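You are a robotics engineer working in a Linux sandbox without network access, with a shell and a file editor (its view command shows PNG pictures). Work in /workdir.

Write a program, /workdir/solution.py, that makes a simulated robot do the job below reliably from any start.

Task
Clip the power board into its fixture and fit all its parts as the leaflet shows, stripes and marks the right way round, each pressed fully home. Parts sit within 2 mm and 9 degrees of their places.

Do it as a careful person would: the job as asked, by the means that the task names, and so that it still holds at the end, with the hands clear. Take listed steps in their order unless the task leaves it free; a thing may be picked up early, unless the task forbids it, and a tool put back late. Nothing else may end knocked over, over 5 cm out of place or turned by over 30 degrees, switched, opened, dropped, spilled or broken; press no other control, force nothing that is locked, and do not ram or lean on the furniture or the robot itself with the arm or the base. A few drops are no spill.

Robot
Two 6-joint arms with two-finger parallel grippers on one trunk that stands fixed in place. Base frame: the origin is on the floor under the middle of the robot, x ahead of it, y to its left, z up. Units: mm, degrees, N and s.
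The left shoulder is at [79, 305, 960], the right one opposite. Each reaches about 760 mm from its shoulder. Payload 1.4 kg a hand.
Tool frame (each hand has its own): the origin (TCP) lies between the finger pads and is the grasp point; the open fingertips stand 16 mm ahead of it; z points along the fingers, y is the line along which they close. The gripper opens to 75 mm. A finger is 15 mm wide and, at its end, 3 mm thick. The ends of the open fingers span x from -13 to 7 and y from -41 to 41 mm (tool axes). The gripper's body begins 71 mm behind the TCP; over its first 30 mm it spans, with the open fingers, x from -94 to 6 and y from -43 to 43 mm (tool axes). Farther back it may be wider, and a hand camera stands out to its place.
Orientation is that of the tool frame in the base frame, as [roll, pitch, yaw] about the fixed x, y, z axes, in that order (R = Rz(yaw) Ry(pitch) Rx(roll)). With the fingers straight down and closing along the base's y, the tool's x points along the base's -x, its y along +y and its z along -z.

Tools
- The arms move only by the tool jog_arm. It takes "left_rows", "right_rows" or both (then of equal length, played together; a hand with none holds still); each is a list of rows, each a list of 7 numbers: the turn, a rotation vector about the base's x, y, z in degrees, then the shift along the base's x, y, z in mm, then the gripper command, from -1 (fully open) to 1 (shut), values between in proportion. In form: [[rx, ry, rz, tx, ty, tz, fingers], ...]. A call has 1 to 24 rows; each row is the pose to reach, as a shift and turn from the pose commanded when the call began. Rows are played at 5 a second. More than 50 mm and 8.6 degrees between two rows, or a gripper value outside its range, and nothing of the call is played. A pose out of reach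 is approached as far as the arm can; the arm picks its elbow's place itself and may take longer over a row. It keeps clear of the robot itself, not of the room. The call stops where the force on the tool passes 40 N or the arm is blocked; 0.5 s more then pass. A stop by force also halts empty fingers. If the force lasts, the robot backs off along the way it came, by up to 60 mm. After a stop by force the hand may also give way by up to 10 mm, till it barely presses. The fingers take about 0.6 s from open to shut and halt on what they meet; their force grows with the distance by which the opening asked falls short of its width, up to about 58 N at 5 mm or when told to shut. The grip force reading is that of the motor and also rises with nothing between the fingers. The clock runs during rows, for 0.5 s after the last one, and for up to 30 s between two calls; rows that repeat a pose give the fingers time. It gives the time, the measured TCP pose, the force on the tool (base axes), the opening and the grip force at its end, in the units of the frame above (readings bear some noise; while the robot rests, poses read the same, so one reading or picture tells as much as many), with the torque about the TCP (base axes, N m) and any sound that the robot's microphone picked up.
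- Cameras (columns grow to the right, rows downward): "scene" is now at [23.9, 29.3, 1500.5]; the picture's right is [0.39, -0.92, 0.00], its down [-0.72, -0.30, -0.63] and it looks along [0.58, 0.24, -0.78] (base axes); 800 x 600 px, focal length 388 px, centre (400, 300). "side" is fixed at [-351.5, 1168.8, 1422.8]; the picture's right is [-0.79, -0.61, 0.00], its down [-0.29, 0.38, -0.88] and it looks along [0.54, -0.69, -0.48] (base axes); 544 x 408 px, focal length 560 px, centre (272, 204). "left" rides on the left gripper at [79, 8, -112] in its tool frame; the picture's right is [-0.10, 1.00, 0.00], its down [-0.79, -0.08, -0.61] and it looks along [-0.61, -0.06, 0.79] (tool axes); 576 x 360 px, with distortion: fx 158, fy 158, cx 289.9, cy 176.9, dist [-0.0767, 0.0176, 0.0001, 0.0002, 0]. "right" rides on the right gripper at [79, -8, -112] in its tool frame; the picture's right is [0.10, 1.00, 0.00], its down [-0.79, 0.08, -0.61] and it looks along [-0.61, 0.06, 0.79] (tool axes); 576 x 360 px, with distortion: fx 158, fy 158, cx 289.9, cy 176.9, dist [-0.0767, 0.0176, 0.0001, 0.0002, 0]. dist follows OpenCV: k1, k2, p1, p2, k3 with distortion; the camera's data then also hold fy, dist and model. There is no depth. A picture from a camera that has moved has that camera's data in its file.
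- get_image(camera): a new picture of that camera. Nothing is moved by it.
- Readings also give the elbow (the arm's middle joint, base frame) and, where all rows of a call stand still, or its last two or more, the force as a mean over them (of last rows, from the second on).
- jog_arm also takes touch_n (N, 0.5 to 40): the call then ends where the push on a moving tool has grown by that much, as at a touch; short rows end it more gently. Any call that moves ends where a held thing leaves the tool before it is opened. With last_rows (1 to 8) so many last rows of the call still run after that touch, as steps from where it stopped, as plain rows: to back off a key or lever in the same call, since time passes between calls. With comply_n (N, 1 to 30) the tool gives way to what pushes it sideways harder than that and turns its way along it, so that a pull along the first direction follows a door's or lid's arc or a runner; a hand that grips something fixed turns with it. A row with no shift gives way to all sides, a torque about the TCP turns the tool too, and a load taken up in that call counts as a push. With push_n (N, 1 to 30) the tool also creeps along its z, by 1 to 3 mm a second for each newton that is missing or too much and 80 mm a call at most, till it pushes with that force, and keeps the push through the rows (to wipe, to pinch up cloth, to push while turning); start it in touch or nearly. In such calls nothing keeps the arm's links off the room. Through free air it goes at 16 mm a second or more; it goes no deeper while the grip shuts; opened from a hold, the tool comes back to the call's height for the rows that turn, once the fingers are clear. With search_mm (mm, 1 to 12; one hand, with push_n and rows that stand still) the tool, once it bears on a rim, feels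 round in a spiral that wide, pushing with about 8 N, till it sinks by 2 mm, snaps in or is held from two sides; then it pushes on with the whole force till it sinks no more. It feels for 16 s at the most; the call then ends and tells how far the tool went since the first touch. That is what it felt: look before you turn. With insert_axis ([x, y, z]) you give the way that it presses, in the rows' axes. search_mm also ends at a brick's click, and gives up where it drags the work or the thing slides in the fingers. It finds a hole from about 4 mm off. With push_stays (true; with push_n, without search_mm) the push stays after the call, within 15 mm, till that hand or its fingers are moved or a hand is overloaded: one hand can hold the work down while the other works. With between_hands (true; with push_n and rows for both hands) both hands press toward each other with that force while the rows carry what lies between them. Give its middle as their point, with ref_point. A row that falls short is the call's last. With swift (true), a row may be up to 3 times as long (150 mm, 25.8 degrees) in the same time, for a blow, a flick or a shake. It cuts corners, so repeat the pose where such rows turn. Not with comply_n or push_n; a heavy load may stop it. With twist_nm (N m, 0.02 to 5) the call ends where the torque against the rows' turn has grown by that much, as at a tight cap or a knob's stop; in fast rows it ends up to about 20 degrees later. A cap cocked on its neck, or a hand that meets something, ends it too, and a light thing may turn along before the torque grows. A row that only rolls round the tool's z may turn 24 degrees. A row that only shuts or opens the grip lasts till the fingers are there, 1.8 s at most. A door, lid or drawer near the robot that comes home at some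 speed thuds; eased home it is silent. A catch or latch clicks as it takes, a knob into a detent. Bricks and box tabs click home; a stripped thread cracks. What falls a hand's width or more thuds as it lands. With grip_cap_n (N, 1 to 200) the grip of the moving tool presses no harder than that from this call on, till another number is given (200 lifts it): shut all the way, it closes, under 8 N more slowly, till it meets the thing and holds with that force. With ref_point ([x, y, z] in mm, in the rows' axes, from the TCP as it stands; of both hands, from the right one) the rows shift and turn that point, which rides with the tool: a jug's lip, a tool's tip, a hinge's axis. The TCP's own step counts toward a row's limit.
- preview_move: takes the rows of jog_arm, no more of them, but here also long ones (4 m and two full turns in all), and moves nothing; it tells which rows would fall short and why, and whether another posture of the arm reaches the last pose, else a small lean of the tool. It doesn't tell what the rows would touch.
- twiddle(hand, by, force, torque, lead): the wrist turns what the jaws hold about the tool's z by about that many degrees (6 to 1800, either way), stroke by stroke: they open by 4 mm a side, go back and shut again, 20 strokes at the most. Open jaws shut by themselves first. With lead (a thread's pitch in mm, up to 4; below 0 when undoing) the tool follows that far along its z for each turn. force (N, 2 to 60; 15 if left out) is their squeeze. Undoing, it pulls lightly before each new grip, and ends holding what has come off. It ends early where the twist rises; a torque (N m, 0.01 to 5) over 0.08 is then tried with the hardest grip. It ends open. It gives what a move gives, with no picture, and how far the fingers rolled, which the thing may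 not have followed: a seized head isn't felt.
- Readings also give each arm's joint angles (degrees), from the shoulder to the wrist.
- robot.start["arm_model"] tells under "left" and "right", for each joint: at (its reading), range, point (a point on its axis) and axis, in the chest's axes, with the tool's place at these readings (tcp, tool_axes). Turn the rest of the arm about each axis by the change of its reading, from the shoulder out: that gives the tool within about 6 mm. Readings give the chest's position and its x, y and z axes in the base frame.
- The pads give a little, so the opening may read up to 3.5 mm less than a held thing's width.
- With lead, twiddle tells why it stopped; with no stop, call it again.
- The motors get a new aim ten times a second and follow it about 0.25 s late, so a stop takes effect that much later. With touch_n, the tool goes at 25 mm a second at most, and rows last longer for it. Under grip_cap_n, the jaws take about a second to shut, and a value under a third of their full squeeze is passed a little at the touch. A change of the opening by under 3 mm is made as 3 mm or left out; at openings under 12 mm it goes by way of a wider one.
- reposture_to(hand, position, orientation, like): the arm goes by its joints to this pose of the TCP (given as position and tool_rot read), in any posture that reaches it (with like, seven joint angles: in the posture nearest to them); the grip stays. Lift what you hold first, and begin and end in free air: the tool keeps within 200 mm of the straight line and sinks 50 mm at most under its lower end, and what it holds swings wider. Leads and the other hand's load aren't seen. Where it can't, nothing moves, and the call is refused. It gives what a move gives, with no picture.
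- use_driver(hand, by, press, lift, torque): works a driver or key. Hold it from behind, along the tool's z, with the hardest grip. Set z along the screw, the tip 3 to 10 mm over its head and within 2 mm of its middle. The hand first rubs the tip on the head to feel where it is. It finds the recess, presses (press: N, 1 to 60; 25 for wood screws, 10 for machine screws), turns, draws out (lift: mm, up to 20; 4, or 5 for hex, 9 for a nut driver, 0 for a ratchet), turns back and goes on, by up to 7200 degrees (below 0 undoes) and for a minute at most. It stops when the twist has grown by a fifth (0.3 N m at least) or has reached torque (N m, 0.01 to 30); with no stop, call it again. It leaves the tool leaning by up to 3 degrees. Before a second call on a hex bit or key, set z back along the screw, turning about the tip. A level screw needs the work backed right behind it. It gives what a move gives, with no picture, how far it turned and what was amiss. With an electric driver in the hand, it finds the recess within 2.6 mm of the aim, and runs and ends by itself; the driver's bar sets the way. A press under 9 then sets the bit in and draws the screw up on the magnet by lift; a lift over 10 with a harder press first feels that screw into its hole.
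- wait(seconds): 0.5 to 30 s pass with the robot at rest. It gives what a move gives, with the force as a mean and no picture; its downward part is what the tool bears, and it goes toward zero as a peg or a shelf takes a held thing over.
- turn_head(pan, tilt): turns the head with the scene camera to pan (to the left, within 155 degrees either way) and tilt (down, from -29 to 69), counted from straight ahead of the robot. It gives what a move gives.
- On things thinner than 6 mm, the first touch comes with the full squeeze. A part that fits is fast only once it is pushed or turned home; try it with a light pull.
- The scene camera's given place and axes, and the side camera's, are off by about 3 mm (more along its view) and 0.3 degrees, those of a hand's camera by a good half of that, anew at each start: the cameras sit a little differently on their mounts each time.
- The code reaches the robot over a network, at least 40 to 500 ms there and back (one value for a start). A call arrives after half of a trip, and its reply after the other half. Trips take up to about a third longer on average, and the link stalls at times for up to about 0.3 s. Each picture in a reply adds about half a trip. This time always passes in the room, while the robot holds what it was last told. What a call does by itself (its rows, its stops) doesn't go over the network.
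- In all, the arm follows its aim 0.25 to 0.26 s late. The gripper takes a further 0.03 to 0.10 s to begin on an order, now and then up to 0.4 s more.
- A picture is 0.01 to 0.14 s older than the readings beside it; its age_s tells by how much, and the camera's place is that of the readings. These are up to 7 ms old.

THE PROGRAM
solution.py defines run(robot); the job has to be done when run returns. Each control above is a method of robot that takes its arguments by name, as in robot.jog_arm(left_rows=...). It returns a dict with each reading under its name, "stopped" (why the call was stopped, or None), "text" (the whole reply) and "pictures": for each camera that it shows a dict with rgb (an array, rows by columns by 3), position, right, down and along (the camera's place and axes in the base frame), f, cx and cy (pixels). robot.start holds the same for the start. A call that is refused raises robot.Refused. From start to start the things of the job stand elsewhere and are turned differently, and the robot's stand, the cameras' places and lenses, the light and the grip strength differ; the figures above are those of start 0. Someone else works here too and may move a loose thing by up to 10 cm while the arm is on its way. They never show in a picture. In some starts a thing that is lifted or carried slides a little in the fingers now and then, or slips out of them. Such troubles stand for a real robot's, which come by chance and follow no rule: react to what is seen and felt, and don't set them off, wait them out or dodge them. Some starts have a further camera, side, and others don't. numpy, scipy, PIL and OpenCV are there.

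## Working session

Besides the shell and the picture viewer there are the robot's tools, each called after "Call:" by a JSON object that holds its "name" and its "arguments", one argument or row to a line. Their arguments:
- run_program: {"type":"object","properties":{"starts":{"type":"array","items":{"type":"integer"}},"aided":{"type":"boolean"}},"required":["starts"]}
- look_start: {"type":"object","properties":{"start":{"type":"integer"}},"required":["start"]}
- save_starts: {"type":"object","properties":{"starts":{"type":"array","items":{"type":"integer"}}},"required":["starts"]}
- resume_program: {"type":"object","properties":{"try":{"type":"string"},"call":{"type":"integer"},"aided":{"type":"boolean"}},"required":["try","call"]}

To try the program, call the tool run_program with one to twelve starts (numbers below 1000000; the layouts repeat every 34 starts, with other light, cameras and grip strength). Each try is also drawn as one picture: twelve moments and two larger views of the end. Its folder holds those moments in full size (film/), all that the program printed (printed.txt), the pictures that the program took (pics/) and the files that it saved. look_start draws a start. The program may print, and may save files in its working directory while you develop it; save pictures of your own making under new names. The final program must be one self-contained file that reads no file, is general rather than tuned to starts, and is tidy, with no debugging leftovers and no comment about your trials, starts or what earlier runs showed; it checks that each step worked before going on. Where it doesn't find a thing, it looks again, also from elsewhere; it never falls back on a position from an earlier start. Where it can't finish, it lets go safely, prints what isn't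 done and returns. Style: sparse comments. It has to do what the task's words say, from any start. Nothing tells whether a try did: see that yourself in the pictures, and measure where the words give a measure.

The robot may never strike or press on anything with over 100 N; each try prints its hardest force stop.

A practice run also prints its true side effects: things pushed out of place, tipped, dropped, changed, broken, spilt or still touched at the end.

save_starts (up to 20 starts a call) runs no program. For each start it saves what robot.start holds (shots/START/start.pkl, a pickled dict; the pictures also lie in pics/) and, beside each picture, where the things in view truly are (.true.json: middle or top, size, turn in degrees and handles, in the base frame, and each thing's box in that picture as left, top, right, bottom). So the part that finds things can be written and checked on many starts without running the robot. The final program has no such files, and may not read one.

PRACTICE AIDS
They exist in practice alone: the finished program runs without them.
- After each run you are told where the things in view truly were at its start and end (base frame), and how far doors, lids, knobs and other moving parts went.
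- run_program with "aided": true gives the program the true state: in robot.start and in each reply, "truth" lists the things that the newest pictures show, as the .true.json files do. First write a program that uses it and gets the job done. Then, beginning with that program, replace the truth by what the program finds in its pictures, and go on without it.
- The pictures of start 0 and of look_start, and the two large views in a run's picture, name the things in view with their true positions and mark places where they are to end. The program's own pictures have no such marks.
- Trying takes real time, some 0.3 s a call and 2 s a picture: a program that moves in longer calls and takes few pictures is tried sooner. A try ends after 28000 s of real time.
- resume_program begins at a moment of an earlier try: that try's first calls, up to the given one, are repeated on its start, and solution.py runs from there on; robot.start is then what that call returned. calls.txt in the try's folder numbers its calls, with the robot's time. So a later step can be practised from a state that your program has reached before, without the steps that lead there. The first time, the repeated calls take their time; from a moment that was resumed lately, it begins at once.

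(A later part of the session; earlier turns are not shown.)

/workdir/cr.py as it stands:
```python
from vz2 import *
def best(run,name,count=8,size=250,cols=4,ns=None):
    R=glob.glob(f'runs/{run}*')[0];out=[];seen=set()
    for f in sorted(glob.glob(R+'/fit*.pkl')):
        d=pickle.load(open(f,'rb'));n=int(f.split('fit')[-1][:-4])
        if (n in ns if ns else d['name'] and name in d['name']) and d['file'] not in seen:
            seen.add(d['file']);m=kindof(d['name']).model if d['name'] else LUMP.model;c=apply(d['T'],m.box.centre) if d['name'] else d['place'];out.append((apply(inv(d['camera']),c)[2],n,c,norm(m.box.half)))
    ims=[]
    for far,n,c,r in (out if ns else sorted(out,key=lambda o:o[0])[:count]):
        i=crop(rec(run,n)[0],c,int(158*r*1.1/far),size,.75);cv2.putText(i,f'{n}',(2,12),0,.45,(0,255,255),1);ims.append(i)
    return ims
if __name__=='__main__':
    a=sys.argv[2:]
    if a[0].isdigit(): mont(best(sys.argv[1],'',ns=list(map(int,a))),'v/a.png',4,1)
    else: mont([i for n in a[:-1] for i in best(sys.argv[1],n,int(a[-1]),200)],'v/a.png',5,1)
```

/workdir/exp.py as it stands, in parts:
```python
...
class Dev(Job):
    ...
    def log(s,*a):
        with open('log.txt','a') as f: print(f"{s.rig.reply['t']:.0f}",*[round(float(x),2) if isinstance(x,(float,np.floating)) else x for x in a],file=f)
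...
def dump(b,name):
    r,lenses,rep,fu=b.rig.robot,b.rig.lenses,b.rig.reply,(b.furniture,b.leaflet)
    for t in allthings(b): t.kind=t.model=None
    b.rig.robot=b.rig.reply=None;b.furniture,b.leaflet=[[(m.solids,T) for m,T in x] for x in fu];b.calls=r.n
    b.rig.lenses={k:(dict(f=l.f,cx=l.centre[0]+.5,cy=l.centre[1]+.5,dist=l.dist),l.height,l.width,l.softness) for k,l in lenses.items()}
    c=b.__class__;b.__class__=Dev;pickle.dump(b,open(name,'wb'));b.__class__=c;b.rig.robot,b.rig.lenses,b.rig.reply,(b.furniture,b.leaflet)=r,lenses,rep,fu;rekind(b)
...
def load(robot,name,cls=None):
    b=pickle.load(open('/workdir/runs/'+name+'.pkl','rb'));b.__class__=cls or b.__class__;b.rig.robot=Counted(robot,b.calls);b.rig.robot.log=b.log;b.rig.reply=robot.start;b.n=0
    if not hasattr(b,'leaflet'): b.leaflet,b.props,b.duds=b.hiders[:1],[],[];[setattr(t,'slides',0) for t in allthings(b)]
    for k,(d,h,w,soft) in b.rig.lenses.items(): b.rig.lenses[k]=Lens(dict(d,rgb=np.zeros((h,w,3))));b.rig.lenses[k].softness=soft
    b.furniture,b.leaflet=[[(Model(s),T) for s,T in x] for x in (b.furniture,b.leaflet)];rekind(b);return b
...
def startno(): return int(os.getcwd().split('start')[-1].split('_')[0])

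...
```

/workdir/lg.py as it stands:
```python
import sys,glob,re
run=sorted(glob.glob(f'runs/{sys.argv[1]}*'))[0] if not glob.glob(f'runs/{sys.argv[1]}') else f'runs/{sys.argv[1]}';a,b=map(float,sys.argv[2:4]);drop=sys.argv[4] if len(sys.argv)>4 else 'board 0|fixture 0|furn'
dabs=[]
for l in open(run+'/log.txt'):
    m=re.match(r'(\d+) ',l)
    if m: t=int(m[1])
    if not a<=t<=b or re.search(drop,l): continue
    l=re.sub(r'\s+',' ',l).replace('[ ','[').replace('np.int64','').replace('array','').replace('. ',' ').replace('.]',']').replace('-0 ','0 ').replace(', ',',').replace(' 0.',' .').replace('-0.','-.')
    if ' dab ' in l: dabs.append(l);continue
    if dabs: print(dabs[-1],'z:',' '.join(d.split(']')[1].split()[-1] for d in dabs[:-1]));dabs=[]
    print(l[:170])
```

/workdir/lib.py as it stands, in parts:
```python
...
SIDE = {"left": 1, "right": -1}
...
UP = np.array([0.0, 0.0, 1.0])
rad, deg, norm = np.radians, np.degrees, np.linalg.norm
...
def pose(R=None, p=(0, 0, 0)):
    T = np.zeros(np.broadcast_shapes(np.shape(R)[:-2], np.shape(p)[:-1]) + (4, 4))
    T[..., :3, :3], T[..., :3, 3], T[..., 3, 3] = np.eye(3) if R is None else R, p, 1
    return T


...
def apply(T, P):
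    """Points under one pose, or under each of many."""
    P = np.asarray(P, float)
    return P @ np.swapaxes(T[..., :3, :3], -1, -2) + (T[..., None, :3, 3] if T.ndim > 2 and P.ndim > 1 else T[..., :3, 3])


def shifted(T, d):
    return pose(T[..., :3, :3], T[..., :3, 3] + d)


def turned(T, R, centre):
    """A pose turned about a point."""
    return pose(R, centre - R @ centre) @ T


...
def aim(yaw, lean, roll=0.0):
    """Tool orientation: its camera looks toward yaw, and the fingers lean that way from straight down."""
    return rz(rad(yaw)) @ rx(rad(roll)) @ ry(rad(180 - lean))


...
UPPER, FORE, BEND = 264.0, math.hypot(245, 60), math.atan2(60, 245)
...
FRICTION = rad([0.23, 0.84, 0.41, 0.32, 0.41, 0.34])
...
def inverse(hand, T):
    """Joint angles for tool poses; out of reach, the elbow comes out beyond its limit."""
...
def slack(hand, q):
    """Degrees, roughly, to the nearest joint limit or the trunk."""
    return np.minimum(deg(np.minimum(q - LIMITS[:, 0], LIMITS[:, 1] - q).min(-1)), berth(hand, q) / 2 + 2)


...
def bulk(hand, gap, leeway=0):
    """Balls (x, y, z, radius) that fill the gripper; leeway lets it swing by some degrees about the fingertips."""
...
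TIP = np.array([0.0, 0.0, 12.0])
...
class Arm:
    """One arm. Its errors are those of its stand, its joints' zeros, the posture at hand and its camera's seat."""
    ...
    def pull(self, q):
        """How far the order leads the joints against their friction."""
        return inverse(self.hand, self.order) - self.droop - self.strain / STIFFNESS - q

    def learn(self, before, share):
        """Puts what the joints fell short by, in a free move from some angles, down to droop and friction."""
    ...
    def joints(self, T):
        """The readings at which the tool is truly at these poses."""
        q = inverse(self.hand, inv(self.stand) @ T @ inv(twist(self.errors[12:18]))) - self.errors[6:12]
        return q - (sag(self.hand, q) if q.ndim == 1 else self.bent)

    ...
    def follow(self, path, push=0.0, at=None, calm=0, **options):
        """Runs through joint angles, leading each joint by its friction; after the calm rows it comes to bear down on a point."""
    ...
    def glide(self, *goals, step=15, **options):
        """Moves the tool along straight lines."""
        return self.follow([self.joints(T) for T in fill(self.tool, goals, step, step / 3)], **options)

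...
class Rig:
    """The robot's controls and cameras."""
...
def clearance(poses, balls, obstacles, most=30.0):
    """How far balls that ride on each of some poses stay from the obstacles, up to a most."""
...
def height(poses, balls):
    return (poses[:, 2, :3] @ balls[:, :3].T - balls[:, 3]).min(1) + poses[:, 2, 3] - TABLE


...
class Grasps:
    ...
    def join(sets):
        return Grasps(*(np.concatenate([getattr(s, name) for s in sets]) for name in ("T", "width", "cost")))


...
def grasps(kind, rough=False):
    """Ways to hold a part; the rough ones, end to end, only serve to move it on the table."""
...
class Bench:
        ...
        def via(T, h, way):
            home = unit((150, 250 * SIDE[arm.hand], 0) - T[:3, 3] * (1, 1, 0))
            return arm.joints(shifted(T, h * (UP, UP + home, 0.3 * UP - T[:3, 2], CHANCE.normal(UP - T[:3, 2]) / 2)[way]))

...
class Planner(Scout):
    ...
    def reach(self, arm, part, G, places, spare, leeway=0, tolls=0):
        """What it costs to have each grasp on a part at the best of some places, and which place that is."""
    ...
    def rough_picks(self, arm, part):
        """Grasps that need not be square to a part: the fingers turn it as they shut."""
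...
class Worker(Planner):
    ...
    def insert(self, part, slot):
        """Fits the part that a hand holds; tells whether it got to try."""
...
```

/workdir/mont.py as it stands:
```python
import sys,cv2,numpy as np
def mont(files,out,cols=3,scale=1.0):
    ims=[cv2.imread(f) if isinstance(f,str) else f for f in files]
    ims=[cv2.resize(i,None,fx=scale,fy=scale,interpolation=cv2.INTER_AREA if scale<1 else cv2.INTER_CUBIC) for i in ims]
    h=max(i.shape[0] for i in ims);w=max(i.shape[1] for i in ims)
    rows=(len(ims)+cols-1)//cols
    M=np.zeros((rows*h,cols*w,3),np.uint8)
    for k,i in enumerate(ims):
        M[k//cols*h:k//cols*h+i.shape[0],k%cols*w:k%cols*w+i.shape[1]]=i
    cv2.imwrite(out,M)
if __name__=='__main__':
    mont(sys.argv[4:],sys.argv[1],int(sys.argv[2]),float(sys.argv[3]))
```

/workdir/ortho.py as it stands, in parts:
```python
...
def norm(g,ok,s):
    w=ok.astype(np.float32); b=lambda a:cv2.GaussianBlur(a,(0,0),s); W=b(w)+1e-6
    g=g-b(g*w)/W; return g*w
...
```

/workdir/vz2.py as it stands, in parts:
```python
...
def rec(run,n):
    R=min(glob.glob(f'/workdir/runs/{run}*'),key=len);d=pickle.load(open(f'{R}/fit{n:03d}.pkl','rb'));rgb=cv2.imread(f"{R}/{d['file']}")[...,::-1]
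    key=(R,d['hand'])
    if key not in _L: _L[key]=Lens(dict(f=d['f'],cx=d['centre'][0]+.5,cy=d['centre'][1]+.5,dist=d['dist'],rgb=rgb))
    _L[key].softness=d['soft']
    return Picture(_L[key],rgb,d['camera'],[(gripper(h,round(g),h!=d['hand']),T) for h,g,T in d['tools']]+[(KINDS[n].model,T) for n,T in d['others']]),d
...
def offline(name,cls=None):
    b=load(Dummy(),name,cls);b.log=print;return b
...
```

```bash
cd /workdir && python lg.py 042_start12 449 721 'board|weigh' | cut -c1-2600; echo; python lg.py 042_start12 848 1112 'board|weigh' | cut -c1-3000
```

```text
449 ident 77 [398.1 -288.8] relay 258 m0.89 p0.57 | 
449 == 8 fit the header call 205 cpu 152 MB 246 
454 see 78 r header .94 383 .88 [0 -1 0 1 0 -1] |T 1 0 0 y-3 t0 
454 plan header inf None None 
458 see 79 r header .9 116 .89 [1 0 1 -1 0 0] |T 0 1 -1 y-2 t0 
468 see 80 r header .78 -192 .04 [0 0 0 0 0 0] |T -32 -8 -1 y-3 t0 
468 see 81 r header .0 0 .0 [0 0 0 0 0 0] |T -32 -8 -1 y-3 t0 
468 ident 82 [678.6 -156.7] fuse 228 m0.53 p0.43 | header 707 m0.93 p0.88 | 
476 see 83 r header .88 188 .94 [0 -2 -3 0 0 -1] |T 1 -1 -1 y-3 t0 
476 plan header inf None None 
479 see 84 r header .89 123 .9 [1 0 1 0 0 1] |T 0 0 -2 y-1 t0 
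483 TROUBLE the right hand doesn't get to where it should 
488 see 85 r header .93 399 .87 [0 -1 0 1 0 0] |T 1 0 -2 y-2 t0 
488 plan header inf None None 
492 see 86 r header .9 127 .87 [0 0 0 -1 0 1] |T 0 1 -2 y0 t0 
504 see 87 r header .67 -242 -.02 [0 0 0 0 0 0] |T -33 -6 -2 y-7 t0 
504 see 88 r header .0 0 .0 [0 0 0 0 0 0] |T -33 -6 -2 y-7 t0 
504 ident 89 [681.7 -154.8] fuse 264 m0.48 p0.48 | header 589 m0.91 p0.85 | 
512 see 90 r header .92 290 .93 [0 0 1 0 -2 -1] |T 0 0 -1 y-2 t0 
512 plan header inf None None 
515 see 91 r header .92 185 .87 [0 0 0 0 0 1] |T 0 0 -1 y2 t1 
529 see 92 r header .33 -276 -.03 [0 0 0 0 0 0] |T -33 -7 -1 y-3 t1 
529 see 93 r header .0 0 .0 [0 0 0 0 0 0] |T -33 -7 -1 y-3 t1 
529 ident 94 [685.2 -155.4] fuse 276 m0.58 p0.57 | header 516 m0.62 p0.94 | 
538 see 95 r header .93 328 .92 [1 0 0 2 -8 0] |T 0 0 -2 y0 t0 
538 plan header inf None None 
540 see 96 r header .94 203 .86 [0 0 0 0 0 0] |T -1 0 -2 y0 t0 
550 see 97 r header .57 14 -.23 [0 0 0 0 0 0] |T -32 -7 -2 y1 t0 
550 see 98 r header .98 0 .34 [0 0 0 0 0 0] |T -32 -7 -2 y1 t0 
550 ident 99 [688.5 -155.5] fuse 211 m0.60 p0.59 | header 375 m0.55 p0.97 | 
558 see 100 r header .93 328 .92 [0 0 0 3 -4 0] |T 0 0 -1 y-2 t0 
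558 plan header inf None None 
561 see 101 r header .9 181 .86 [1 0 0 0 0 1] |T 0 0 -2 y-1 t0 
570 see 102 r header .39 -226 .08 [0 0 0 0 0 0] |T -29 -11 -3 y0 t-20 
570 see 103 r header .39 -226 .08 [0 0 0 0 0 0] |T -29 -11 -3 y0 t-20 
570 ident 104 [691 -155.3] header 406 m0.68 p0.97 | fuse 230 m0.61 p0.73 | 
578 see 105 r header .95 369 .98 [-1 0 0 3 0 1] |T 0 0 -1 y142 t1 
579 see 106 r header .95 487 .95 [1 0 0 1 0 0] |T 0 0 -1 y150 t2 
579 TROUBLE there is no good grasp on the header 
582 see 107 r header .93 371 .97 [0 1 1 -1 0 0] |T -1 1 -2 y157 t1 
582 plan header inf None None 
586 see 108 r header .92 171 .95 [0 1 -1 1 0 0] |T -2 0 -1 y153 t1 
587 see 109 r header .8 91 .96 [0 1 0 0 0 0] |T -2 -1 -1 y155 t1 
592 TROUBLE the right hand doesn't get to where it should 
596 see 110 r header .95 502 .95 [0 1 -1 1 0 0] |T -2 -2 -1 y155 t1 
596 plan header inf None None 
598 see 111 r header .93 141 .94 [0 0 0 0 0 0] |T -2 -2 -1 y156 t1 
602 TROUBLE the right hand doesn't get to where it should 
606 see 112 r header .95 472 .96 [0 0 0 0 0 0] |T -2 -2 -1 y158 t1 
606 plan header inf None None 
609 see 113 r header .85 157 .94 [0 0 -1 1 0 0] |T -1 -3 -1 y162 t1 
613 TROUBLE the right hand doesn't get to where it should 
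617 see 114 r header .95 469 .95 [0 -2 1 -1 0 0] |T 0 -1 -1 y167 t1 
617 plan header inf None None 
620 see 115 r header .9 175 .96 [0 1 1 -1 0 0] |T -1 -1 -1 y159 t1 
621 see 116 r header .82 101 .96 [0 1 0 1 0 0] |T -2 -1 -1 y163 t1 
627 seize right True 14.3 20 [0 0 -.2 -.1 0 0 ] 
628 see 117 r header .95 105 .97 [0 -1 -1 -1 1 0] |T 0 2 -3 y-23 t-1 
637 see 118 r header .81 146 .87 [0 0 1 -2 1 0] |T -4 -1 0 y1 t1 
654 see 119 l header .95 676 .86 [0 -3 0 2 0 -1] |T 0 0 0 y-1 t1 
654 plan header .89 left ((24),([-8.4,0 ,19.9,0 ,138.8,0 ])) 
662 see 120 l header .83 107 .93 [0 0 0 2 0 -1] |T 0 1 0 y-3 t1 
663 see 121 l header .92 207 .96 [0 0 0 0 0 0] |T 0 1 0 y-2 t1 
665 seize left True 23.2 24 [0 -1.1 0 -.1 0 0 ] 
679 see 123 r header .91 244 .99 [0 1 0 1 -2 0] |T 1 0 1 y-1 t2 
679 see 124 l header .95 101 .47 [0 0 0 0 0 0] |T 1 1 0 y0 t2 
679 see 125 l header .95 111 .55 [0 0 0 0 0 0] |T 1 1 0 y0 t2 
679 gauged [-7.2 .1 20.8 .1 140.6 -.5] moved [-.3 0 -.1 .3 -1.7 .2] 
679 plan header .21 inf None 
687 see 127 l header .97 186 .98 |T -1 1 0 y0 t-1 
687 see 128 l header .95 182 .98 |T -1 1 0 y0 t-1 
687 shift .48 
716 dab 5 [0 .2 0 ] [-1.6 -.6 0 .5] 5.89  z: 5.9 5.9 5.8 5.9
721 see 135 l header .96 358 .97 |T 0 0 -1 y-1 t0 
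721 sits True 0 [-.6 -.3 .1 -.3 1.2 -.2] 57 
721 == 19 fit the large capacitor call 383 cpu 207 MB 246 

848 see 169 l large cap .85 189 .97 |T -1 0 0 y0 t-1 
848 sits True 11 [0.1 .2 1.3 .2 -1.5 0 ] 50 
848 == 20 fit the large capacitor call 465 cpu 225 MB 255 
860 see 170 r large cap .77 188 .96 [0 0 0 4 0 14] |T 1 -7 -2 y149 t0 
864 see 171 r large cap .82 104 .65 [1 1 0 1 1 -1] |T 3 -6 -2 y-32 t-1 
868 see 172 r large cap .74 167 .95 [-1 -1 0 0 0 0] |T 1 -6 -2 y-33 t-1 
868 plan large capacitor 1.98 right ((25),([8.6,-9.7,5.6,-34.5,-76.7,-39.7])) 
873 see 173 r large cap .8 116 .94 [0 1 0 0 1 0] |T 2 -6 -2 y-34 t-2 
875 see 174 r large cap .74 92 .93 [0 0 0 0 0 0] |T 2 -6 -2 y-34 t-2 
880 seize right True 23.6 25 [0 0 0 .2 -.2 0 ] 
888 see 177 l large cap .69 231 .96 [-1 0 1 1 -2 11] |T 1 -1 -1 y167 t2 
888 see 178 r large cap .76 146 .91 [-2 0 -1 0 1 0] |T 0 0 -2 y6 t1 
888 see 179 r large cap .79 163 .91 [-2 0 -1 0 1 0] |T 0 0 -2 y6 t1 
908 see 181 l large cap .86 325 .92 [1 -1 0 0 0 3] |T -1 0 -1 y-1 t-2 
908 see 182 r large cap .67 95 .84 [0 0 0 0 0 1] |T -1 0 -1 y0 t-2 
908 see 183 r large cap .65 88 .83 [0 0 0 0 0 1] |T -1 0 -1 y0 t-2 
908 gauged [10.8 .3 36.3 137 5.2 -114 ] moved [0.1 .1 41.5 164.8 -67.9 2.6] 
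908 plan large capacitor inf 3.11 None 
922 see 185 r large cap .88 183 .88 |T 1 -1 -1 y2 t0 
922 see 186 r large cap .43 -5 .83 |T 1 -1 -1 y2 t0 
922 shift 1.79 
922 see 188 l large cap .94 147 .83 [1 1 0 0 0 0] |T 0 -1 -1 y2 t0 
924 see 190 l large cap .96 165 .9 [0 0 0 0 0 0] |T 0 -1 -1 y2 t0 
926 see 192 l large cap .96 220 .88 [0 0 0 0 0 0] |T 0 -1 -1 y2 t0 
931 seize left True 23.6 25 [0.7 -.2 -.1 .1 .3 0 ] 
941 see 195 r large cap .29 -567 .25 [0 0 0 0 0 0] |T 0 0 -1 y0 t0 
941 see 196 r large cap .34 -566 .23 [0 0 0 0 0 0] |T 0 0 -1 y0 t0 
941 see 197 l large cap .84 80 .65 [0 0 1 9 -4 1] |T 1 1 1 y4 t-9 
941 see 198 l large cap .85 72 .62 [0 0 1 9 -4 1] |T 1 1 1 y4 t-9 
954 see 199 r large cap .38 2 .71 [0 0 0 0 0 0] |T 2 -2 -2 y2 t1 
954 see 200 r large cap .23 -25 .48 [0 0 0 0 0 0] |T 2 -2 -2 y2 t1 
954 see 201 l large cap .83 78 .71 [0 0 -1 -1 1 -2] |T 2 -2 -1 y5 t0 
954 see 202 l large cap .87 92 .71 [0 0 -1 -1 1 -2] |T 2 -2 -1 y5 t0 
971 see 205 r large cap .34 -147 .59 [0 0 0 0 0 0] |T 0 -3 1 y5 t-5 
971 see 206 r large cap .41 -61 .61 [0 0 0 0 0 0] |T 0 -3 1 y5 t-5 
971 see 207 l large cap .49 2 .95 [0 -2 -2 -4 0 -1] |T -2 -1 1 y5 t-3 
971 see 208 l large cap .2 -2 .94 [0 -2 -2 -4 0 -1] |T -2 -1 1 y5 t-3 
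985 see 210 r large cap .88 427 .86 [-2 1 2 -2 2 2] |T 0 -2 0 y0 t-2 
985 see 211 l large cap .96 174 .69 [0 0 0 0 0 0] |T 0 -2 0 y0 t-2 
985 see 212 l large cap .96 172 .69 [0 0 0 0 0 0] |T 0 -2 0 y0 t-2 
985 gauged [-1.5 -3.7 1 -21.9 28.3 69.5] moved [0.2 -.4 .8 3.3 0 -.8] 
985 plan large capacitor inf 1.8 None 
991 see 213 l large cap .8 47 .84 |T 1 -2 -1 y0 t-3 
991 see 214 l large cap .91 66 .83 |T 1 -2 -1 y0 t-3 
991 shift .76 
991 see 216 r large cap .88 127 .96 [-1 1 -2 -1 0 0] |T 0 0 -2 y0 t-2 
992 see 218 r large cap .91 157 .95 [-1 0 -1 -1 0 0] |T 0 1 -3 y1 t-1 
994 see 220 r large cap .91 180 .95 [0 0 0 0 0 0] |T 0 1 -4 y1 t-1 
999 seize right True 23.2 25 [0 0 -.1 -.1 .1 0 ] 
1016 see 223 l large cap .74 348 .94 [3 -2 2 0 0 -2] |T 0 -1 0 y-3 t0 
1016 see 224 r large cap .91 246 .94 [0 0 0 0 0 0] |T 0 -1 0 y-3 t0 
1016 see 225 r large cap .89 248 .93 [0 0 0 0 0 0] |T 0 -1 0 y-3 t0 
1016 gauged [0.9 -.1 43.4 -154.4 42 55.5] moved [1.9 -2 1.3 -.2 .6 -1.6] 
1016 plan large capacitor .16 inf None 
1019 see 227 r large cap .96 441 .76 |T -1 0 0 y-4 t-1 
1019 see 228 r large cap .83 389 .73 |T -1 0 0 y-4 t-1 
1019 shift .88 
1104 dab 13 [0.2 -1.6 0 ] [-.5 -.7 -.1 1.5] 4.71  z: 5.1 4.3 4.7 4.7 4.7 4.1 4.2 4.7 4.5 4.5 4 5
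1104 !! ['heard: snap'] 
1106 press 17 [-.8 -1.4 17.7] [-69.5 35.4 .6] 
1108 press 0 [-2.4 -.6 2 ] [-68.7 33.2 -2.5] 
1112 see 244 r large cap .93 291 .5 |T -1 0 0 y0 t-2 
1112 sits True 12 [-.6 1 -.4 2.1 .8 1.2] 185 
1112 see 245 r large cap .91 279 .82 |T -2 0 0 y0 t0 
1112 sits True 11 [0.8 -1.7 .3 -1.6 -1.1 -.2] 240 
1112 == 21 see that all parts sit right call 644 cpu 261 MB 286 
```

```bash
cd /workdir && cat src/a_geometry.py | sed -n 95,200p; cat src/e_grasps.py
```

```text
def unit(v):
    return np.asarray(v, float) / np.maximum(norm(v, axis=-1, keepdims=True), 1e-9)


def angle(A, B):
    return deg(np.arccos(np.clip(((A[..., :3, :3] * B[..., :3, :3]).sum((-1, -2)) - 1) / 2, -1, 1)))


def heading(T):
    return math.atan2(T[1, 0], T[0, 0])


def aim(yaw, lean, roll=0.0):
    """Tool orientation: its camera looks toward yaw, and the fingers lean that way from straight down."""
    return rz(rad(yaw)) @ rx(rad(roll)) @ ry(rad(180 - lean))


# ---------------------------------------------------------------- arm

LIMITS = rad([[-148, 173], [-88, 118], [28, 175], [-88, 88], [-88, 88], [-118, 118]])
UPPER, FORE, BEND = 264.0, math.hypot(245, 60), math.atan2(60, 245)
FLANGE = np.array([44, 0, 166.3])
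LINK_MASSES = 1.2, 1.0, 0.45, 0.4, 0.6
LINK_CENTRES = (0, 0, 132), (-50, 0, 120), (0, 0, 55), (0, 0, 35), (-40, 0, -85)
GIVE = rad([0, 0.06, 0.03, 0.4, 0.3, 0.3])
BACKLASH = rad([0.19, 0.06, 0.02, 0.02, 0.05, 0.07])
FRICTION = rad([0.23, 0.84, 0.41, 0.32, 0.41, 0.34])
STIFFNESS = np.array([80.0, 80, 80, 10, 10, 10])


def links(hand, q):
    """Frames at the shoulder, the elbow, the wrist's two joints and the TCP."""
    s, q = SIDE[hand], np.moveaxis(q, -1, 0)
    R = rz(-s * q[0])
    shoulder = pose(R @ ry(q[1]), [60, s * 300, 960] + R @ [20, 0, 0])
    elbow = shoulder @ pose(ry(q[2]), [0, 0, UPPER])
    wrist = elbow @ pose(ry(q[3]), [-60, 0, 245])
    swivel = wrist @ pose(rx(-s * q[4]), [0, 0, 74])
    R = rz(-s * q[5])
    return shoulder, elbow, wrist, swivel, swivel @ pose(R, R @ FLANGE)


def forward(hand, q):
    return links(hand, q)[-1]


def inverse(hand, T):
    """Joint angles for tool poses; out of reach, the elbow comes out beyond its limit."""
    s, R = SIDE[hand], T[..., :3, :3]
    x, y, z = np.moveaxis(T[..., :3, 3] - R @ FLANGE - (60, s * 300, 960), -1, 0)
    turn = np.arctan2(y, x)
    M = rz(-turn) @ R
    pitch = np.arctan2(M[..., 0, 2], M[..., 2, 2]) % (2 * math.pi)
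    r, z = np.hypot(x, y) - 20 - 74 * np.sin(pitch), z - 74 * np.cos(pitch)
    c = np.clip((r * r + z * z - UPPER ** 2 - FORE ** 2) / (2 * UPPER * FORE), -1, 1)
    bend = np.arccos(c)
    lift = np.arctan2(r, z) - np.arctan2(FORE * np.sin(bend), UPPER + FORE * c)
    return np.stack([-s * turn, lift, bend + BEND, pitch - lift - bend - BEND,
                     s * np.arcsin(np.clip(M[..., 1, 2], -1, 1)), -s * np.arctan2(M[..., 1, 0], M[..., 1, 1])], -1)


def berth(hand, q):
    """Room between a hand and the space round the trunk that the robot keeps it out of."""
    balls = np.array([(x, y, -78, 35) for x in (-81, -6) for y in (-30, 30)] + [(-44, 0, -150, 36), (40, 0, -122, 30), (88, 0, -124, 22)])
    beyond = np.abs(apply(forward(hand, q), balls[:, :3]) - (0, 0, 842)) - (166, 445, 38)
    return (norm(np.maximum(beyond, 0), axis=-1) - balls[:, 3]).min(-1)


def slack(hand, q):
    """Degrees, roughly, to the nearest joint limit or the trunk."""
    return np.minimum(deg(np.minimum(q - LIMITS[:, 0], LIMITS[:, 1] - q).min(-1)), berth(hand, q) / 2 + 2)


def limbs(hand, q):
    """Middles of balls, about 50 mm in radius, that fill an arm from its upper half on; the last two are the hand."""
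    frames = links(hand, q)
    spots = ([(0, 0, 110), (0, 0, 190)], [(0, 0, 0), (-55, 0, 60), (-60, 0, 120), (-60, 0, 180)], [(0, 0, 0)], [(0, 0, 0)],
             [(-44, 0, -90), (0, 0, -10)])
    return np.concatenate([apply(T, P) for T, P in zip(frames, spots)], -2)


def axes(hand, frames):
    """Direction of each joint's axis, and a point on it."""
    s, (shoulder, elbow, wrist, swivel, tool) = SIDE[hand], frames
    ways = [(0, 0, -s), shoulder[:3, 1], elbow[:3, 1], wrist[:3, 1], -s * swivel[:3, 0], -s * tool[:3, 2]]
    return np.array(ways), np.array([(60, s * 300, 960)] + [T[:3, 3] for T in (shoulder, elbow, wrist, swivel, swivel)])


def sag(hand, q):
    """How far the arm's weight bends each joint beyond its reading."""
    frames = links(hand, q)
    ways, points = axes(hand, frames)
    centres = np.array([apply(T, c) for T, c in zip(frames, LINK_CENTRES)])
    moments = np.cross(centres - points[:, None], -9.81e-3 * UP) * (np.arange(1, 6) >= np.arange(6)[:, None])[..., None]
    return GIVE * np.einsum("jk,jlk,l->j", ways, moments, LINK_MASSES)


def mount(hand):
    """The hand camera in the tool frame."""
    s = SIDE[hand]
    along, right = unit([-0.6088, -0.0598 * s, 0.791]), unit([-0.0598 * s, 0.6088, 0])
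    return pose(np.stack([right, np.cross(along, right), along], 1), [78.6, 7.4 * s, -112])


# ---------------------------------------------------------------- room and grasps

def clearance(poses, balls, obstacles, most=30.0):
    """How far balls that ride on each of some poses stay from the obstacles, up to a most."""
    P = apply(poses, balls[:, :3]).reshape(-1, 3).astype(np.float32)
    radii = np.tile(balls[:, 3], len(poses))
    gaps = np.full(len(P), most)
    for model, T in obstacles:
        Q = apply(inv(T), P)
        close = np.flatnonzero((np.abs(Q - model.box.centre) - model.box.half).max(1) - radii < gaps)
        if len(close):
            gaps[close] = np.minimum(gaps[close], model.distance(Q[close]) - radii[close])
    return gaps.reshape(len(poses), -1).min(1) if len(poses) else gaps


def height(poses, balls):
    return (poses[:, 2, :3] @ balls[:, :3].T - balls[:, 3]).min(1) + poses[:, 2, 3] - TABLE


def apart(hand, q, other):
    """Room between the arms' links, at joint angles of one and of the other."""
    gaps = norm(limbs(hand, q)[..., None, :] - limbs(OTHER[hand], other)[..., None, :, :], axis=-1) - 85
    gaps[..., -2:, -2:] = np.inf
    return gaps.min((-1, -2))


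def rim(model, T):
    """Small balls on the edges of a thing."""
    P = np.concatenate([model.hull[::len(model.hull) // 24 + 1], model.box.corners * 0.5 + model.middle * 0.5])
    if model.box.half.max() > 50:
        P = np.concatenate([P, [(x, y, -0.8) for x in np.linspace(-100, 100, 11) for y in np.linspace(-65, 65, 8)]])
    return np.c_[apply(T, P), np.zeros(len(P))]


@dataclass
class Grasps:
    """Tool poses in a part's frame, the part's width there, and what each costs."""
    T: np.ndarray
    width: np.ndarray
    cost: np.ndarray

    def __getitem__(self, which):
        return Grasps(self.T[which], self.width[which], self.cost[which])

    def __len__(self):
        return len(self.T)

    def plus(self, cost):
        """These grasps with a further cost, the cheapest first, without the impossible ones."""
        total = self.cost + cost
        return Grasps(self.T, self.width, total)[np.argsort(total)[:np.isfinite(total).sum()]]

    def sample(self, n):
        return self[draw(self.cost, n)]

    @staticmethod
    def join(sets):
        return Grasps(*(np.concatenate([getattr(s, name) for s in sets]) for name in ("T", "width", "cost")))


CHANCE = np.random.default_rng(0)


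def draw(costs, n):
    """Which n to look into: mostly cheap ones."""
    return np.argsort(costs - 0.3 * CHANCE.gumbel(size=len(costs)))[:n]


def tight(gap, least):
    return np.where(gap > least, (2.2 / np.maximum(gap - least + 1.5, 1)) ** 2, np.inf)


def together(hand, givers, takers):
    """The cost of both grippers being on a part, for each pair of grasps."""
    rel = inv(givers.T)[:, None] @ takers.T
    gaps = np.where(rel[..., 2, 2] < 0.6, 8.0, -1.0)
    for a, b in itertools.product(np.unique(givers.width), np.unique(takers.width)):
        for own, other, count in ((a, b + 10, 16), (a + 6, b, 16), (a, b + 10, None), (a + 6, b, None)):
            which = (gaps > 3) & (givers.width == a)[:, None] & (takers.width == b)
            room = clearance(rel[which], bulk(OTHER[hand], other)[:count], [(gripper(hand, own), np.eye(4))], 8.0)
            gaps[which] = np.minimum(gaps[which], room)
    return tight(gaps, 3)


def weakness(kind, face, T):
    """From 0 for a full grip to over 1 for one that can't be trusted."""
    u, v = (face.across + 1) % 3, (face.across + 2) % 3
    steps = np.linspace(-0.92, 0.92, 12)
    spots = np.tile(face.centre, (144, 1))
    spots[:, [u, v]] += np.array(list(itertools.product(steps, steps))) * face.half[[u, v]]
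    x, _, z = np.moveaxis(apply(inv(T), spots), -1, 0)
    touch = (z < 16) & (z > -4) & (x < EDGE) & (x > FINGER[0][1] + 0.9 * (z - 16))
    count = touch.sum(1) + 1e-6
    centre = touch @ spots / count[:, None]
    reach = np.sqrt(np.maximum(touch @ (spots * spots).sum(1) / count - (centre * centre).sum(1), 1e-6))
    narrow = min(face.half[u], face.half[v])
    area = count / 36 * face.half[u] * face.half[v] * max(3.5 / narrow, 1)
    off = norm((centre - kind.model.middle)[:, [k for k in (u, v) if k != 2]], axis=1) * (kind is not BOARD)
    return (2.0 / reach) ** 2 + (35 / area) ** 2 + (off / 9) ** 2


@lru_cache(None)
def grasps(kind, rough=False):
    """Ways to hold a part; the rough ones, end to end, only serve to move it on the table."""
    sets = []
    for face in (kind.ends, *kind.makeshift) if rough else kind.pinches:
        a, u, v = face.across, (face.across + 1) % 3, (face.across + 2) % 3
        n = 12000 if kind.axis is None and kind is not BOARD else 60000
        turn, flip = CHANCE.uniform(0, 2 * math.pi, n), CHANCE.choice((-1, 1), n)
        y, z = flip[:, None] * np.eye(3)[a], np.outer(np.cos(turn), np.eye(3)[u]) + np.outer(np.sin(turn), np.eye(3)[v])
        x = np.cross(y, z)
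        tip = face.centre + CHANCE.uniform(-1, 1, (n, 3)) * np.maximum(face.half, 7) * (np.arange(3) != a)
        T, width = pose(np.stack([x, y, z], -1), tip - 16 * z - 0.75 * x), round(2 * face.half[a])
        cost = np.concatenate([weakness(kind, face, some) for some in np.array_split(T, n // 3000)])
        found = Grasps(T, np.full(n, width), cost + rough)[(cost < 1.3) & (((tip - face.centre) * z).sum(1) < 9)]
        found = found[np.concatenate([clearance(some, bulk("left", width), [(kind.model, np.eye(4))], 1.0) > -1.2
                                      for some in np.array_split(found.T, n // 3000)])]
        if kind.axis is not None:
            found.T = pose(about(kind.axis, CHANCE.uniform(0, math.pi, len(found)))) @ found.T
        sets.append(found)
    return Grasps.join(sets)
```

```bash
cd /workdir && cat > t76.py <<'E'
from vz2 import *
b=offline('042_start12/state205')
p=[p for p in b.parts if p.name=='header'][0]
for n in (83,90,106):
    P,d=rec('042_start12',n);p.T=d['T'];arm=b.arms['right']
    print(n,p.middle,p.T[:3,:3].round(2).tolist(),[(q.name,q.middle) for q in b.parts if norm(q.middle-p.middle)<100 and q is not p],clearance(p.T[None],np.array([(0,0,0,0.)]),b.leaflet,200.))
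    G=b.rough_picks(arm,p);print(len(G),G.cost[:5],G.width[:5])
    for T in G.T[:3]:
        W=p.T@T;print(W[:3,2],W[:3,1],deg(arm.joints(W)),height(W[None],bulk('right',35)))
    for turn in (-28,-14,0,14,28):
        tw_=turned(p.T,rz(rad(turn)),p.middle)
        print(turn,[np.isfinite(b.reach(arm,p,G,tw_[None],13+abs(turn)//3)[0]).sum() for G in (grasps(p.kind),grasps(p.kind,True))])
E
python t76.py; rm -f v/*; python cr.py 042_start12 83 84 87 106 109 111 113 116
```

```text
83 [ 711.5 -149.8  746.2] [[-0.1, -0.94, -0.34], [0.34, -0.35, 0.87], [-0.94, -0.03, 0.35]] [('regulator', array([665.7, -98.3, 749.4]))] [37.3]
0 [] []
-28 [np.int64(0), np.int64(0)]
-14 [np.int64(0), np.int64(0)]
0 [np.int64(0), np.int64(0)]
14 [np.int64(0), np.int64(0)]
28 [np.int64(0), np.int64(0)]
90 [ 714.5 -148.6  746.3] [[-0.14, -0.89, -0.44], [0.3, -0.46, 0.83], [-0.94, -0.02, 0.33]] [('regulator', array([665.7, -98.3, 749.4]))] [33.9]
0 [] []
-28 [np.int64(0), np.int64(0)]
-14 [np.int64(0), np.int64(0)]
0 [np.int64(0), np.int64(0)]
14 [np.int64(0), np.int64(0)]
28 [np.int64(0), np.int64(0)]
106 [ 720.1 -144.   746.3] [[-0.0, -0.88, -0.48], [-0.03, -0.48, 0.88], [-1.0, 0.02, -0.03]] [('regulator', array([665.7, -98.3, 749.4]))] [29.3]
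97 [1.9 2.  2.  2.  2.2] [20 20 20 20 20]
[ 0.7  0.3 -0.7] [-0.5  0.9 -0. ] [ 11.   77.2  41.3  11.4 -12.4 -11.7] [3.2]
[ 0.7  0.3 -0.7] [-0.5  0.9 -0. ] [ 10.9  75.4  45.1   9.1 -12.6 -11.7] [3.4]
[ 0.7  0.3 -0.7] [-0.5  0.9 -0. ] [ 11.1  77.9  38.9  14.1 -12.1 -11.8] [4.2]
-28 [np.int64(0), np.int64(27)]
-14 [np.int64(0), np.int64(32)]
0 [np.int64(0), np.int64(27)]
14 [np.int64(0), np.int64(11)]
28 [np.int64(0), np.int64(0)]
```

View /workdir/v/a.png

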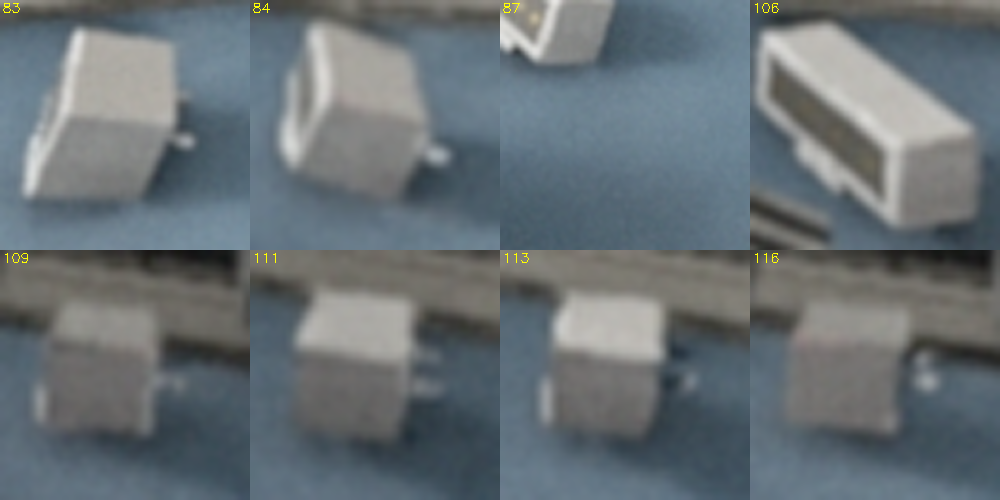

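```bash
cd /workdir && cat > t77.py <<'E'
import sys,json,numpy as np
np.set_printoptions(precision=2,suppress=True,linewidth=200)
R=sys.argv[1];iv=[(float(a),float(b)) for a,b in zip(sys.argv[2::2],sys.argv[3::2])]
for l in open(f'runs/{R}/learn.txt'):
    t,h,w,c,short,droop,fr,sg,lev=json.loads(l)
    if any(a<=t<=b for a,b in iv): print(t,h[0],np.array(short),np.array(droop)[1:4],np.array(fr)[:4],''.join('+' if x>0 else '-' for x in sg))
E
python t77.py 042_start12 479 483.5 586 592.5 598 602.5 609 613.5
```

```text
480.3 r [ 0.13  0.19 -0.86  0.5   0.36  0.  ] [-0.26  0.12 -0.12] [0.22 1.04 0.58 0.49] +++---
481.0 r [ 0.07  0.05 -0.31 -0.05  0.13  0.  ] [-0.22 -0.05 -0.02] [0.23 1.06 0.51 0.45] ++-++-
481.8 r [ 0.03 -0.29  0.39  0.   -0.   -0.  ] [-0.2  -0.16 -0.04] [0.24 1.07 0.55 0.44] ++--++
482.6 r [-0.   -0.11 -0.15 -0.14  0.   -0.  ] [-0.3  -0.03 -0.04] [0.24 1.03 0.5  0.44] +-++-+
483.4 r [-0.16  0.31 -0.17  0.41  0.17  0.  ] [-0.34 -0.08 -0.09] [0.24 1.04 0.48 0.42] ------
587.2 r [ 0.    0.4  -0.56  0.26  0.3   0.16] [-0.05 -0.41  0.2 ] [0.3  1.14 0.32 0.26] -++-++
588.5 r [ 0.   -0.1  -0.45 -0.28 -0.   -0.  ] [ 0.03 -0.52  0.26] [0.3  1.18 0.29 0.24] -++-++
589.4 r [-0.    0.    0.67 -0.33 -0.    0.  ] [ 0.01 -0.61  0.2 ] [0.3  1.17 0.29 0.26] +---+-
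590.2 r [ 0.06  0.   -0.99  0.91 -0.    0.  ] [ 0.01 -0.38  0.09] [0.3  1.17 0.29 0.3 ] +-+-+-
590.9 r [ 0.06 -0.   -0.57  0.54  0.    0.  ] [ 0.01 -0.73  0.41] [0.31 1.17 0.29 0.22] ++-+--
591.7 r [ 0.    0.    1.26 -1.23  0.    0.  ] [ 0.01 -0.86  0.59] [0.32 1.17 0.37 0.3 ] +--+--
598.2 r [ 0.29  0.56 -1.69  0.98  0.04  0.08] [ 0.01 -0.44  0.2 ] [0.31 1.18 0.32 0.26] -+-+--
599.3 r [ 0.15 -0.46  0.61 -0.56 -0.06  0.01] [ 0.06 -0.57  0.28] [0.3  1.2  0.37 0.29] ++---+
600.1 r [ 0.05  0.53 -1.4   0.75  0.   -0.  ] [-0.04 -0.45  0.16] [0.31 1.16 0.33 0.34] +-+--+
600.9 r [-0.    0.27 -0.11  0.14 -0.14  0.15] [ 0.15 -0.86  0.42] [0.32 1.09 0.29 0.23] ++-++-
601.6 r [-0.   -0.44  0.52 -0.31  0.29 -0.27] [ 0.24 -0.86  0.47] [0.32 1.12 0.3  0.25] ++-+-+
602.4 r [-0.   -0.58  1.84 -1.11 -0.01 -0.07] [ 0.09 -0.68  0.36] [0.32 1.06 0.29 0.22] +-+-+-
609.1 r [ 0.34 -0.16 -0.23  0.45 -0.2  -0.33] [ 0.06 -0.49  0.19] [0.29 1.2  0.41 0.32] -+-+--
610.2 r [ 0.13  0.06 -0.59  0.26 -0.07  0.03] [ 0.04 -0.51  0.23] [0.28 1.2  0.41 0.34] +++-++
611.0 r [-0.   -0.   -0.15 -0.05  0.   -0.  ] [ 0.05 -0.63  0.28] [0.29 1.2  0.37 0.32] ++-+-+
611.7 r [-0.    0.06  0.73 -0.54 -0.18 -0.  ] [ 0.05 -0.68  0.26] [0.29 1.2  0.39 0.31] +---++
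612.5 r [-0.   -0.    1.47 -0.74  0.05  0.  ] [ 0.07 -0.43  0.07] [0.29 1.19 0.29 0.39] +++---
613.2 r [ 0.   -0.2   0.96 -0.26 -0.    0.  ] [ 0.07  0.09 -0.18] [0.29 1.19 0.49 0.49] --+-+-
```

```bash
cd /workdir && cat > t78.py <<'E'
import sys,json,glob,numpy as np
np.set_printoptions(precision=2,suppress=True,linewidth=200)
D=[json.loads(l) for f in glob.glob('runs/04[12]*/learn.txt') for l in open(f)]
S=np.array([d[4] for d in D]);L=np.abs(np.radians(np.array([d[8] for d in D]))*np.array([80,80,80,10,10,10])*1000);r=L[:,1]-L[:,3]
for a,b in zip((0,150,250,330,400,440,470),(150,250,330,400,440,470,520)):
    m=(r>=a)&(r<b);print(a,b,m.sum(),S[m].std(0),np.corrcoef(S[m].T)[2,[1,3]])
E
python t78.py; grep -n "joint angles" -r runs/042_start12/printed.txt | head -2; ls runs/042_start12 | grep -v 'fit\|shot' | head -30
```

```text
0 150 26 [0.23 0.37 0.19 0.46 0.19 0.33] [-0.02 -0.7 ]
150 250 162 [0.2  0.34 0.33 0.42 0.25 0.27] [-0.13 -0.63]
250 330 399 [0.21 0.38 0.43 0.39 0.24 0.25] [-0.49 -0.62]
330 400 388 [0.15 0.3  0.38 0.38 0.24 0.22] [-0.41 -0.67]
400 440 237 [0.14 0.31 0.48 0.39 0.21 0.18] [-0.75 -0.71]
440 470 204 [0.13 0.34 0.56 0.45 0.18 0.15] [-0.79 -0.77]
470 520 323 [0.11 0.4  0.8  0.54 0.17 0.16] [-0.84 -0.82]
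calls.txt
film
film.png
learn.txt
log.txt
odd001.jpg
odd034.jpg
odd062.jpg
pics
printed.txt
scene001.pkl
scene001.png
scene034.pkl
scene034.png
scene062.pkl
scene062.png
solution.py
state0.pkl
state114.pkl
state133.pkl
state145.pkl
state158.pkl
state169.pkl
state205.pkl
state383.pkl
state41.pkl
state465.pkl
state644.pkl
state87.pkl
```

```bash
cd /workdir && cat > t79.py <<'E'
from exp import *
np.set_printoptions(precision=3,suppress=True)
for h in SIDE:
    D=[]
    for s in range(40):
        r=pickle.load(open(f'shots/{s}/start.pkl','rb'))
        T=pose(Rotation.from_euler('xyz',r[h+'_tool_rot'],degrees=True).as_matrix(),r[h+'_position'])
        D.append(np.r_[deg(inverse(h,T)),r[h+'_joint angles']])
    D=np.array(D);print(r[h+'_position'],r[h+'_tool_rot'],D[-1])
    for a,b in ((0,0),(1,1),(2,3),(3,4),(4,5),(5,6)): print(a,min(np.std(D[:,a]-s*D[:,6+b]) for s in (-1,1)).round(3),end='; ')
    print()
L=pickle.load(open('runs/009_start22/log.pkl','rb'));print(len(L),L[5])
E
python t79.py
```

```text
[259.6, 82.2, 1013.7] [-179.4, -0.1, 179.7] [41.567 12.225 83.354 84.101 -0.517 41.269 41.6   12.2    0.    83.4   84.1   89.5   41.3  ]
0 0.035; 1 0.051; 2 0.069; 3 0.048; 4 0.038; 5 0.034; 
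[328.2, -218.6, 994.5] [179.5, 0.1, -180.0] [14.377 10.907 89.299 79.573 -0.46  14.377 14.3   11.     0.    89.2   79.6   89.5   14.4  ]
0 0.038; 1 0.047; 2 0.053; 3 0.051; 4 0.034; 5 0.044; 
90 ('left', 1, array([ 0.485,  0.538,  1.403,  0.728, -0.   ,  0.083]), array([0.48 , 0.556, 1.398, 0.731, 0.005, 0.088]), [1.4, 0.0, 0.2], [0.01, 0.01, 0.01], 123.1)
```

```bash
cd /workdir && cat > solution.py <<'E'
import sys; sys.path.insert(0,'/workdir')
from exp import *
N=np.array([0,-.5,1,-.5,0,0])
def run(robot):
    V=[0];rng=np.random.default_rng(startno());out=[];raw=[]
    def learn(self,before,share):
        way=np.sign(self.lead);short=self.pull(self.q)-way*self.friction
        raw.append((V[0],before,self.q,inverse(self.hand,self.order),way,self.droop,self.friction))
        if V[0]: short-=np.clip(math.cos(self.q[2]-BEND),.4,.9)*N*(short@N)/1.5
        short*=(way*short>0)|(way*(self.q-before)>rad(.3))&(np.abs(self.lead)>self.friction)
        self.droop=np.clip(self.droop+share*short,-.015,.015)
        self.friction=np.clip(self.friction+.4*share*way*short,.7*FRICTION,1.6*FRICTION)
    Arm.learn=learn
    def settle(self,goal,within,step):
        ms=[];miss=0
        for k in range(6):
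            before=self.q;via=[]
            if V[0]==2 and miss>2.2: via=[shifted(goal,9*UP)]
            self.glide(*via,goal,*[goal]*(3*(V[0]==3)),step=step)
            self.learn(self.joints(via[0]) if via else before,.35 if k else .2)
            miss=norm(self.tip-apply(goal,TIP));ms.append(miss)
            if miss<within: break
        return ms
    rig=Rig(robot);arm=rig.arms['right' if startno()%2 else 'left'];s=SIDE[arm.hand]
    def go(T):
        q=arm.joints(T);path=np.linspace(arm.q,q,int(deg(np.abs(q-arm.q).max())/5)+3)[1:];arm.follow([*path,q]);arm.learn(path[max(len(path)-3,0)],.08)
    def target(r,az,z):
        for lean in range(0,70,3):
            T=pose(aim(az+rng.uniform(-15,15),lean),(60+r*math.cos(rad(az)),300*s+r*math.sin(rad(az)),z))
            if slack(arm.hand,arm.joints(T))>rng.uniform(6,25): break
        return T
    go(pose(aim(30*s,10),(380,450*s,950)))
    for v in np.roll([0,1,2,3],startno()//2):
        V[0]=v
        for n in range(7):
            r,az=rng.uniform(480,700),s*rng.uniform(30,60)
            go(target(r-80,az+rng.uniform(-10,10),900));T=target(r,az,810)
            go(shifted(T,30*UP));out.append((v,r,settle(arm,shifted(T,10*UP),2,10),settle(arm,T,1.2,5)))
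    pickle.dump((out,raw),open('out.pkl','wb'))
E
```

```text
(no output)
```

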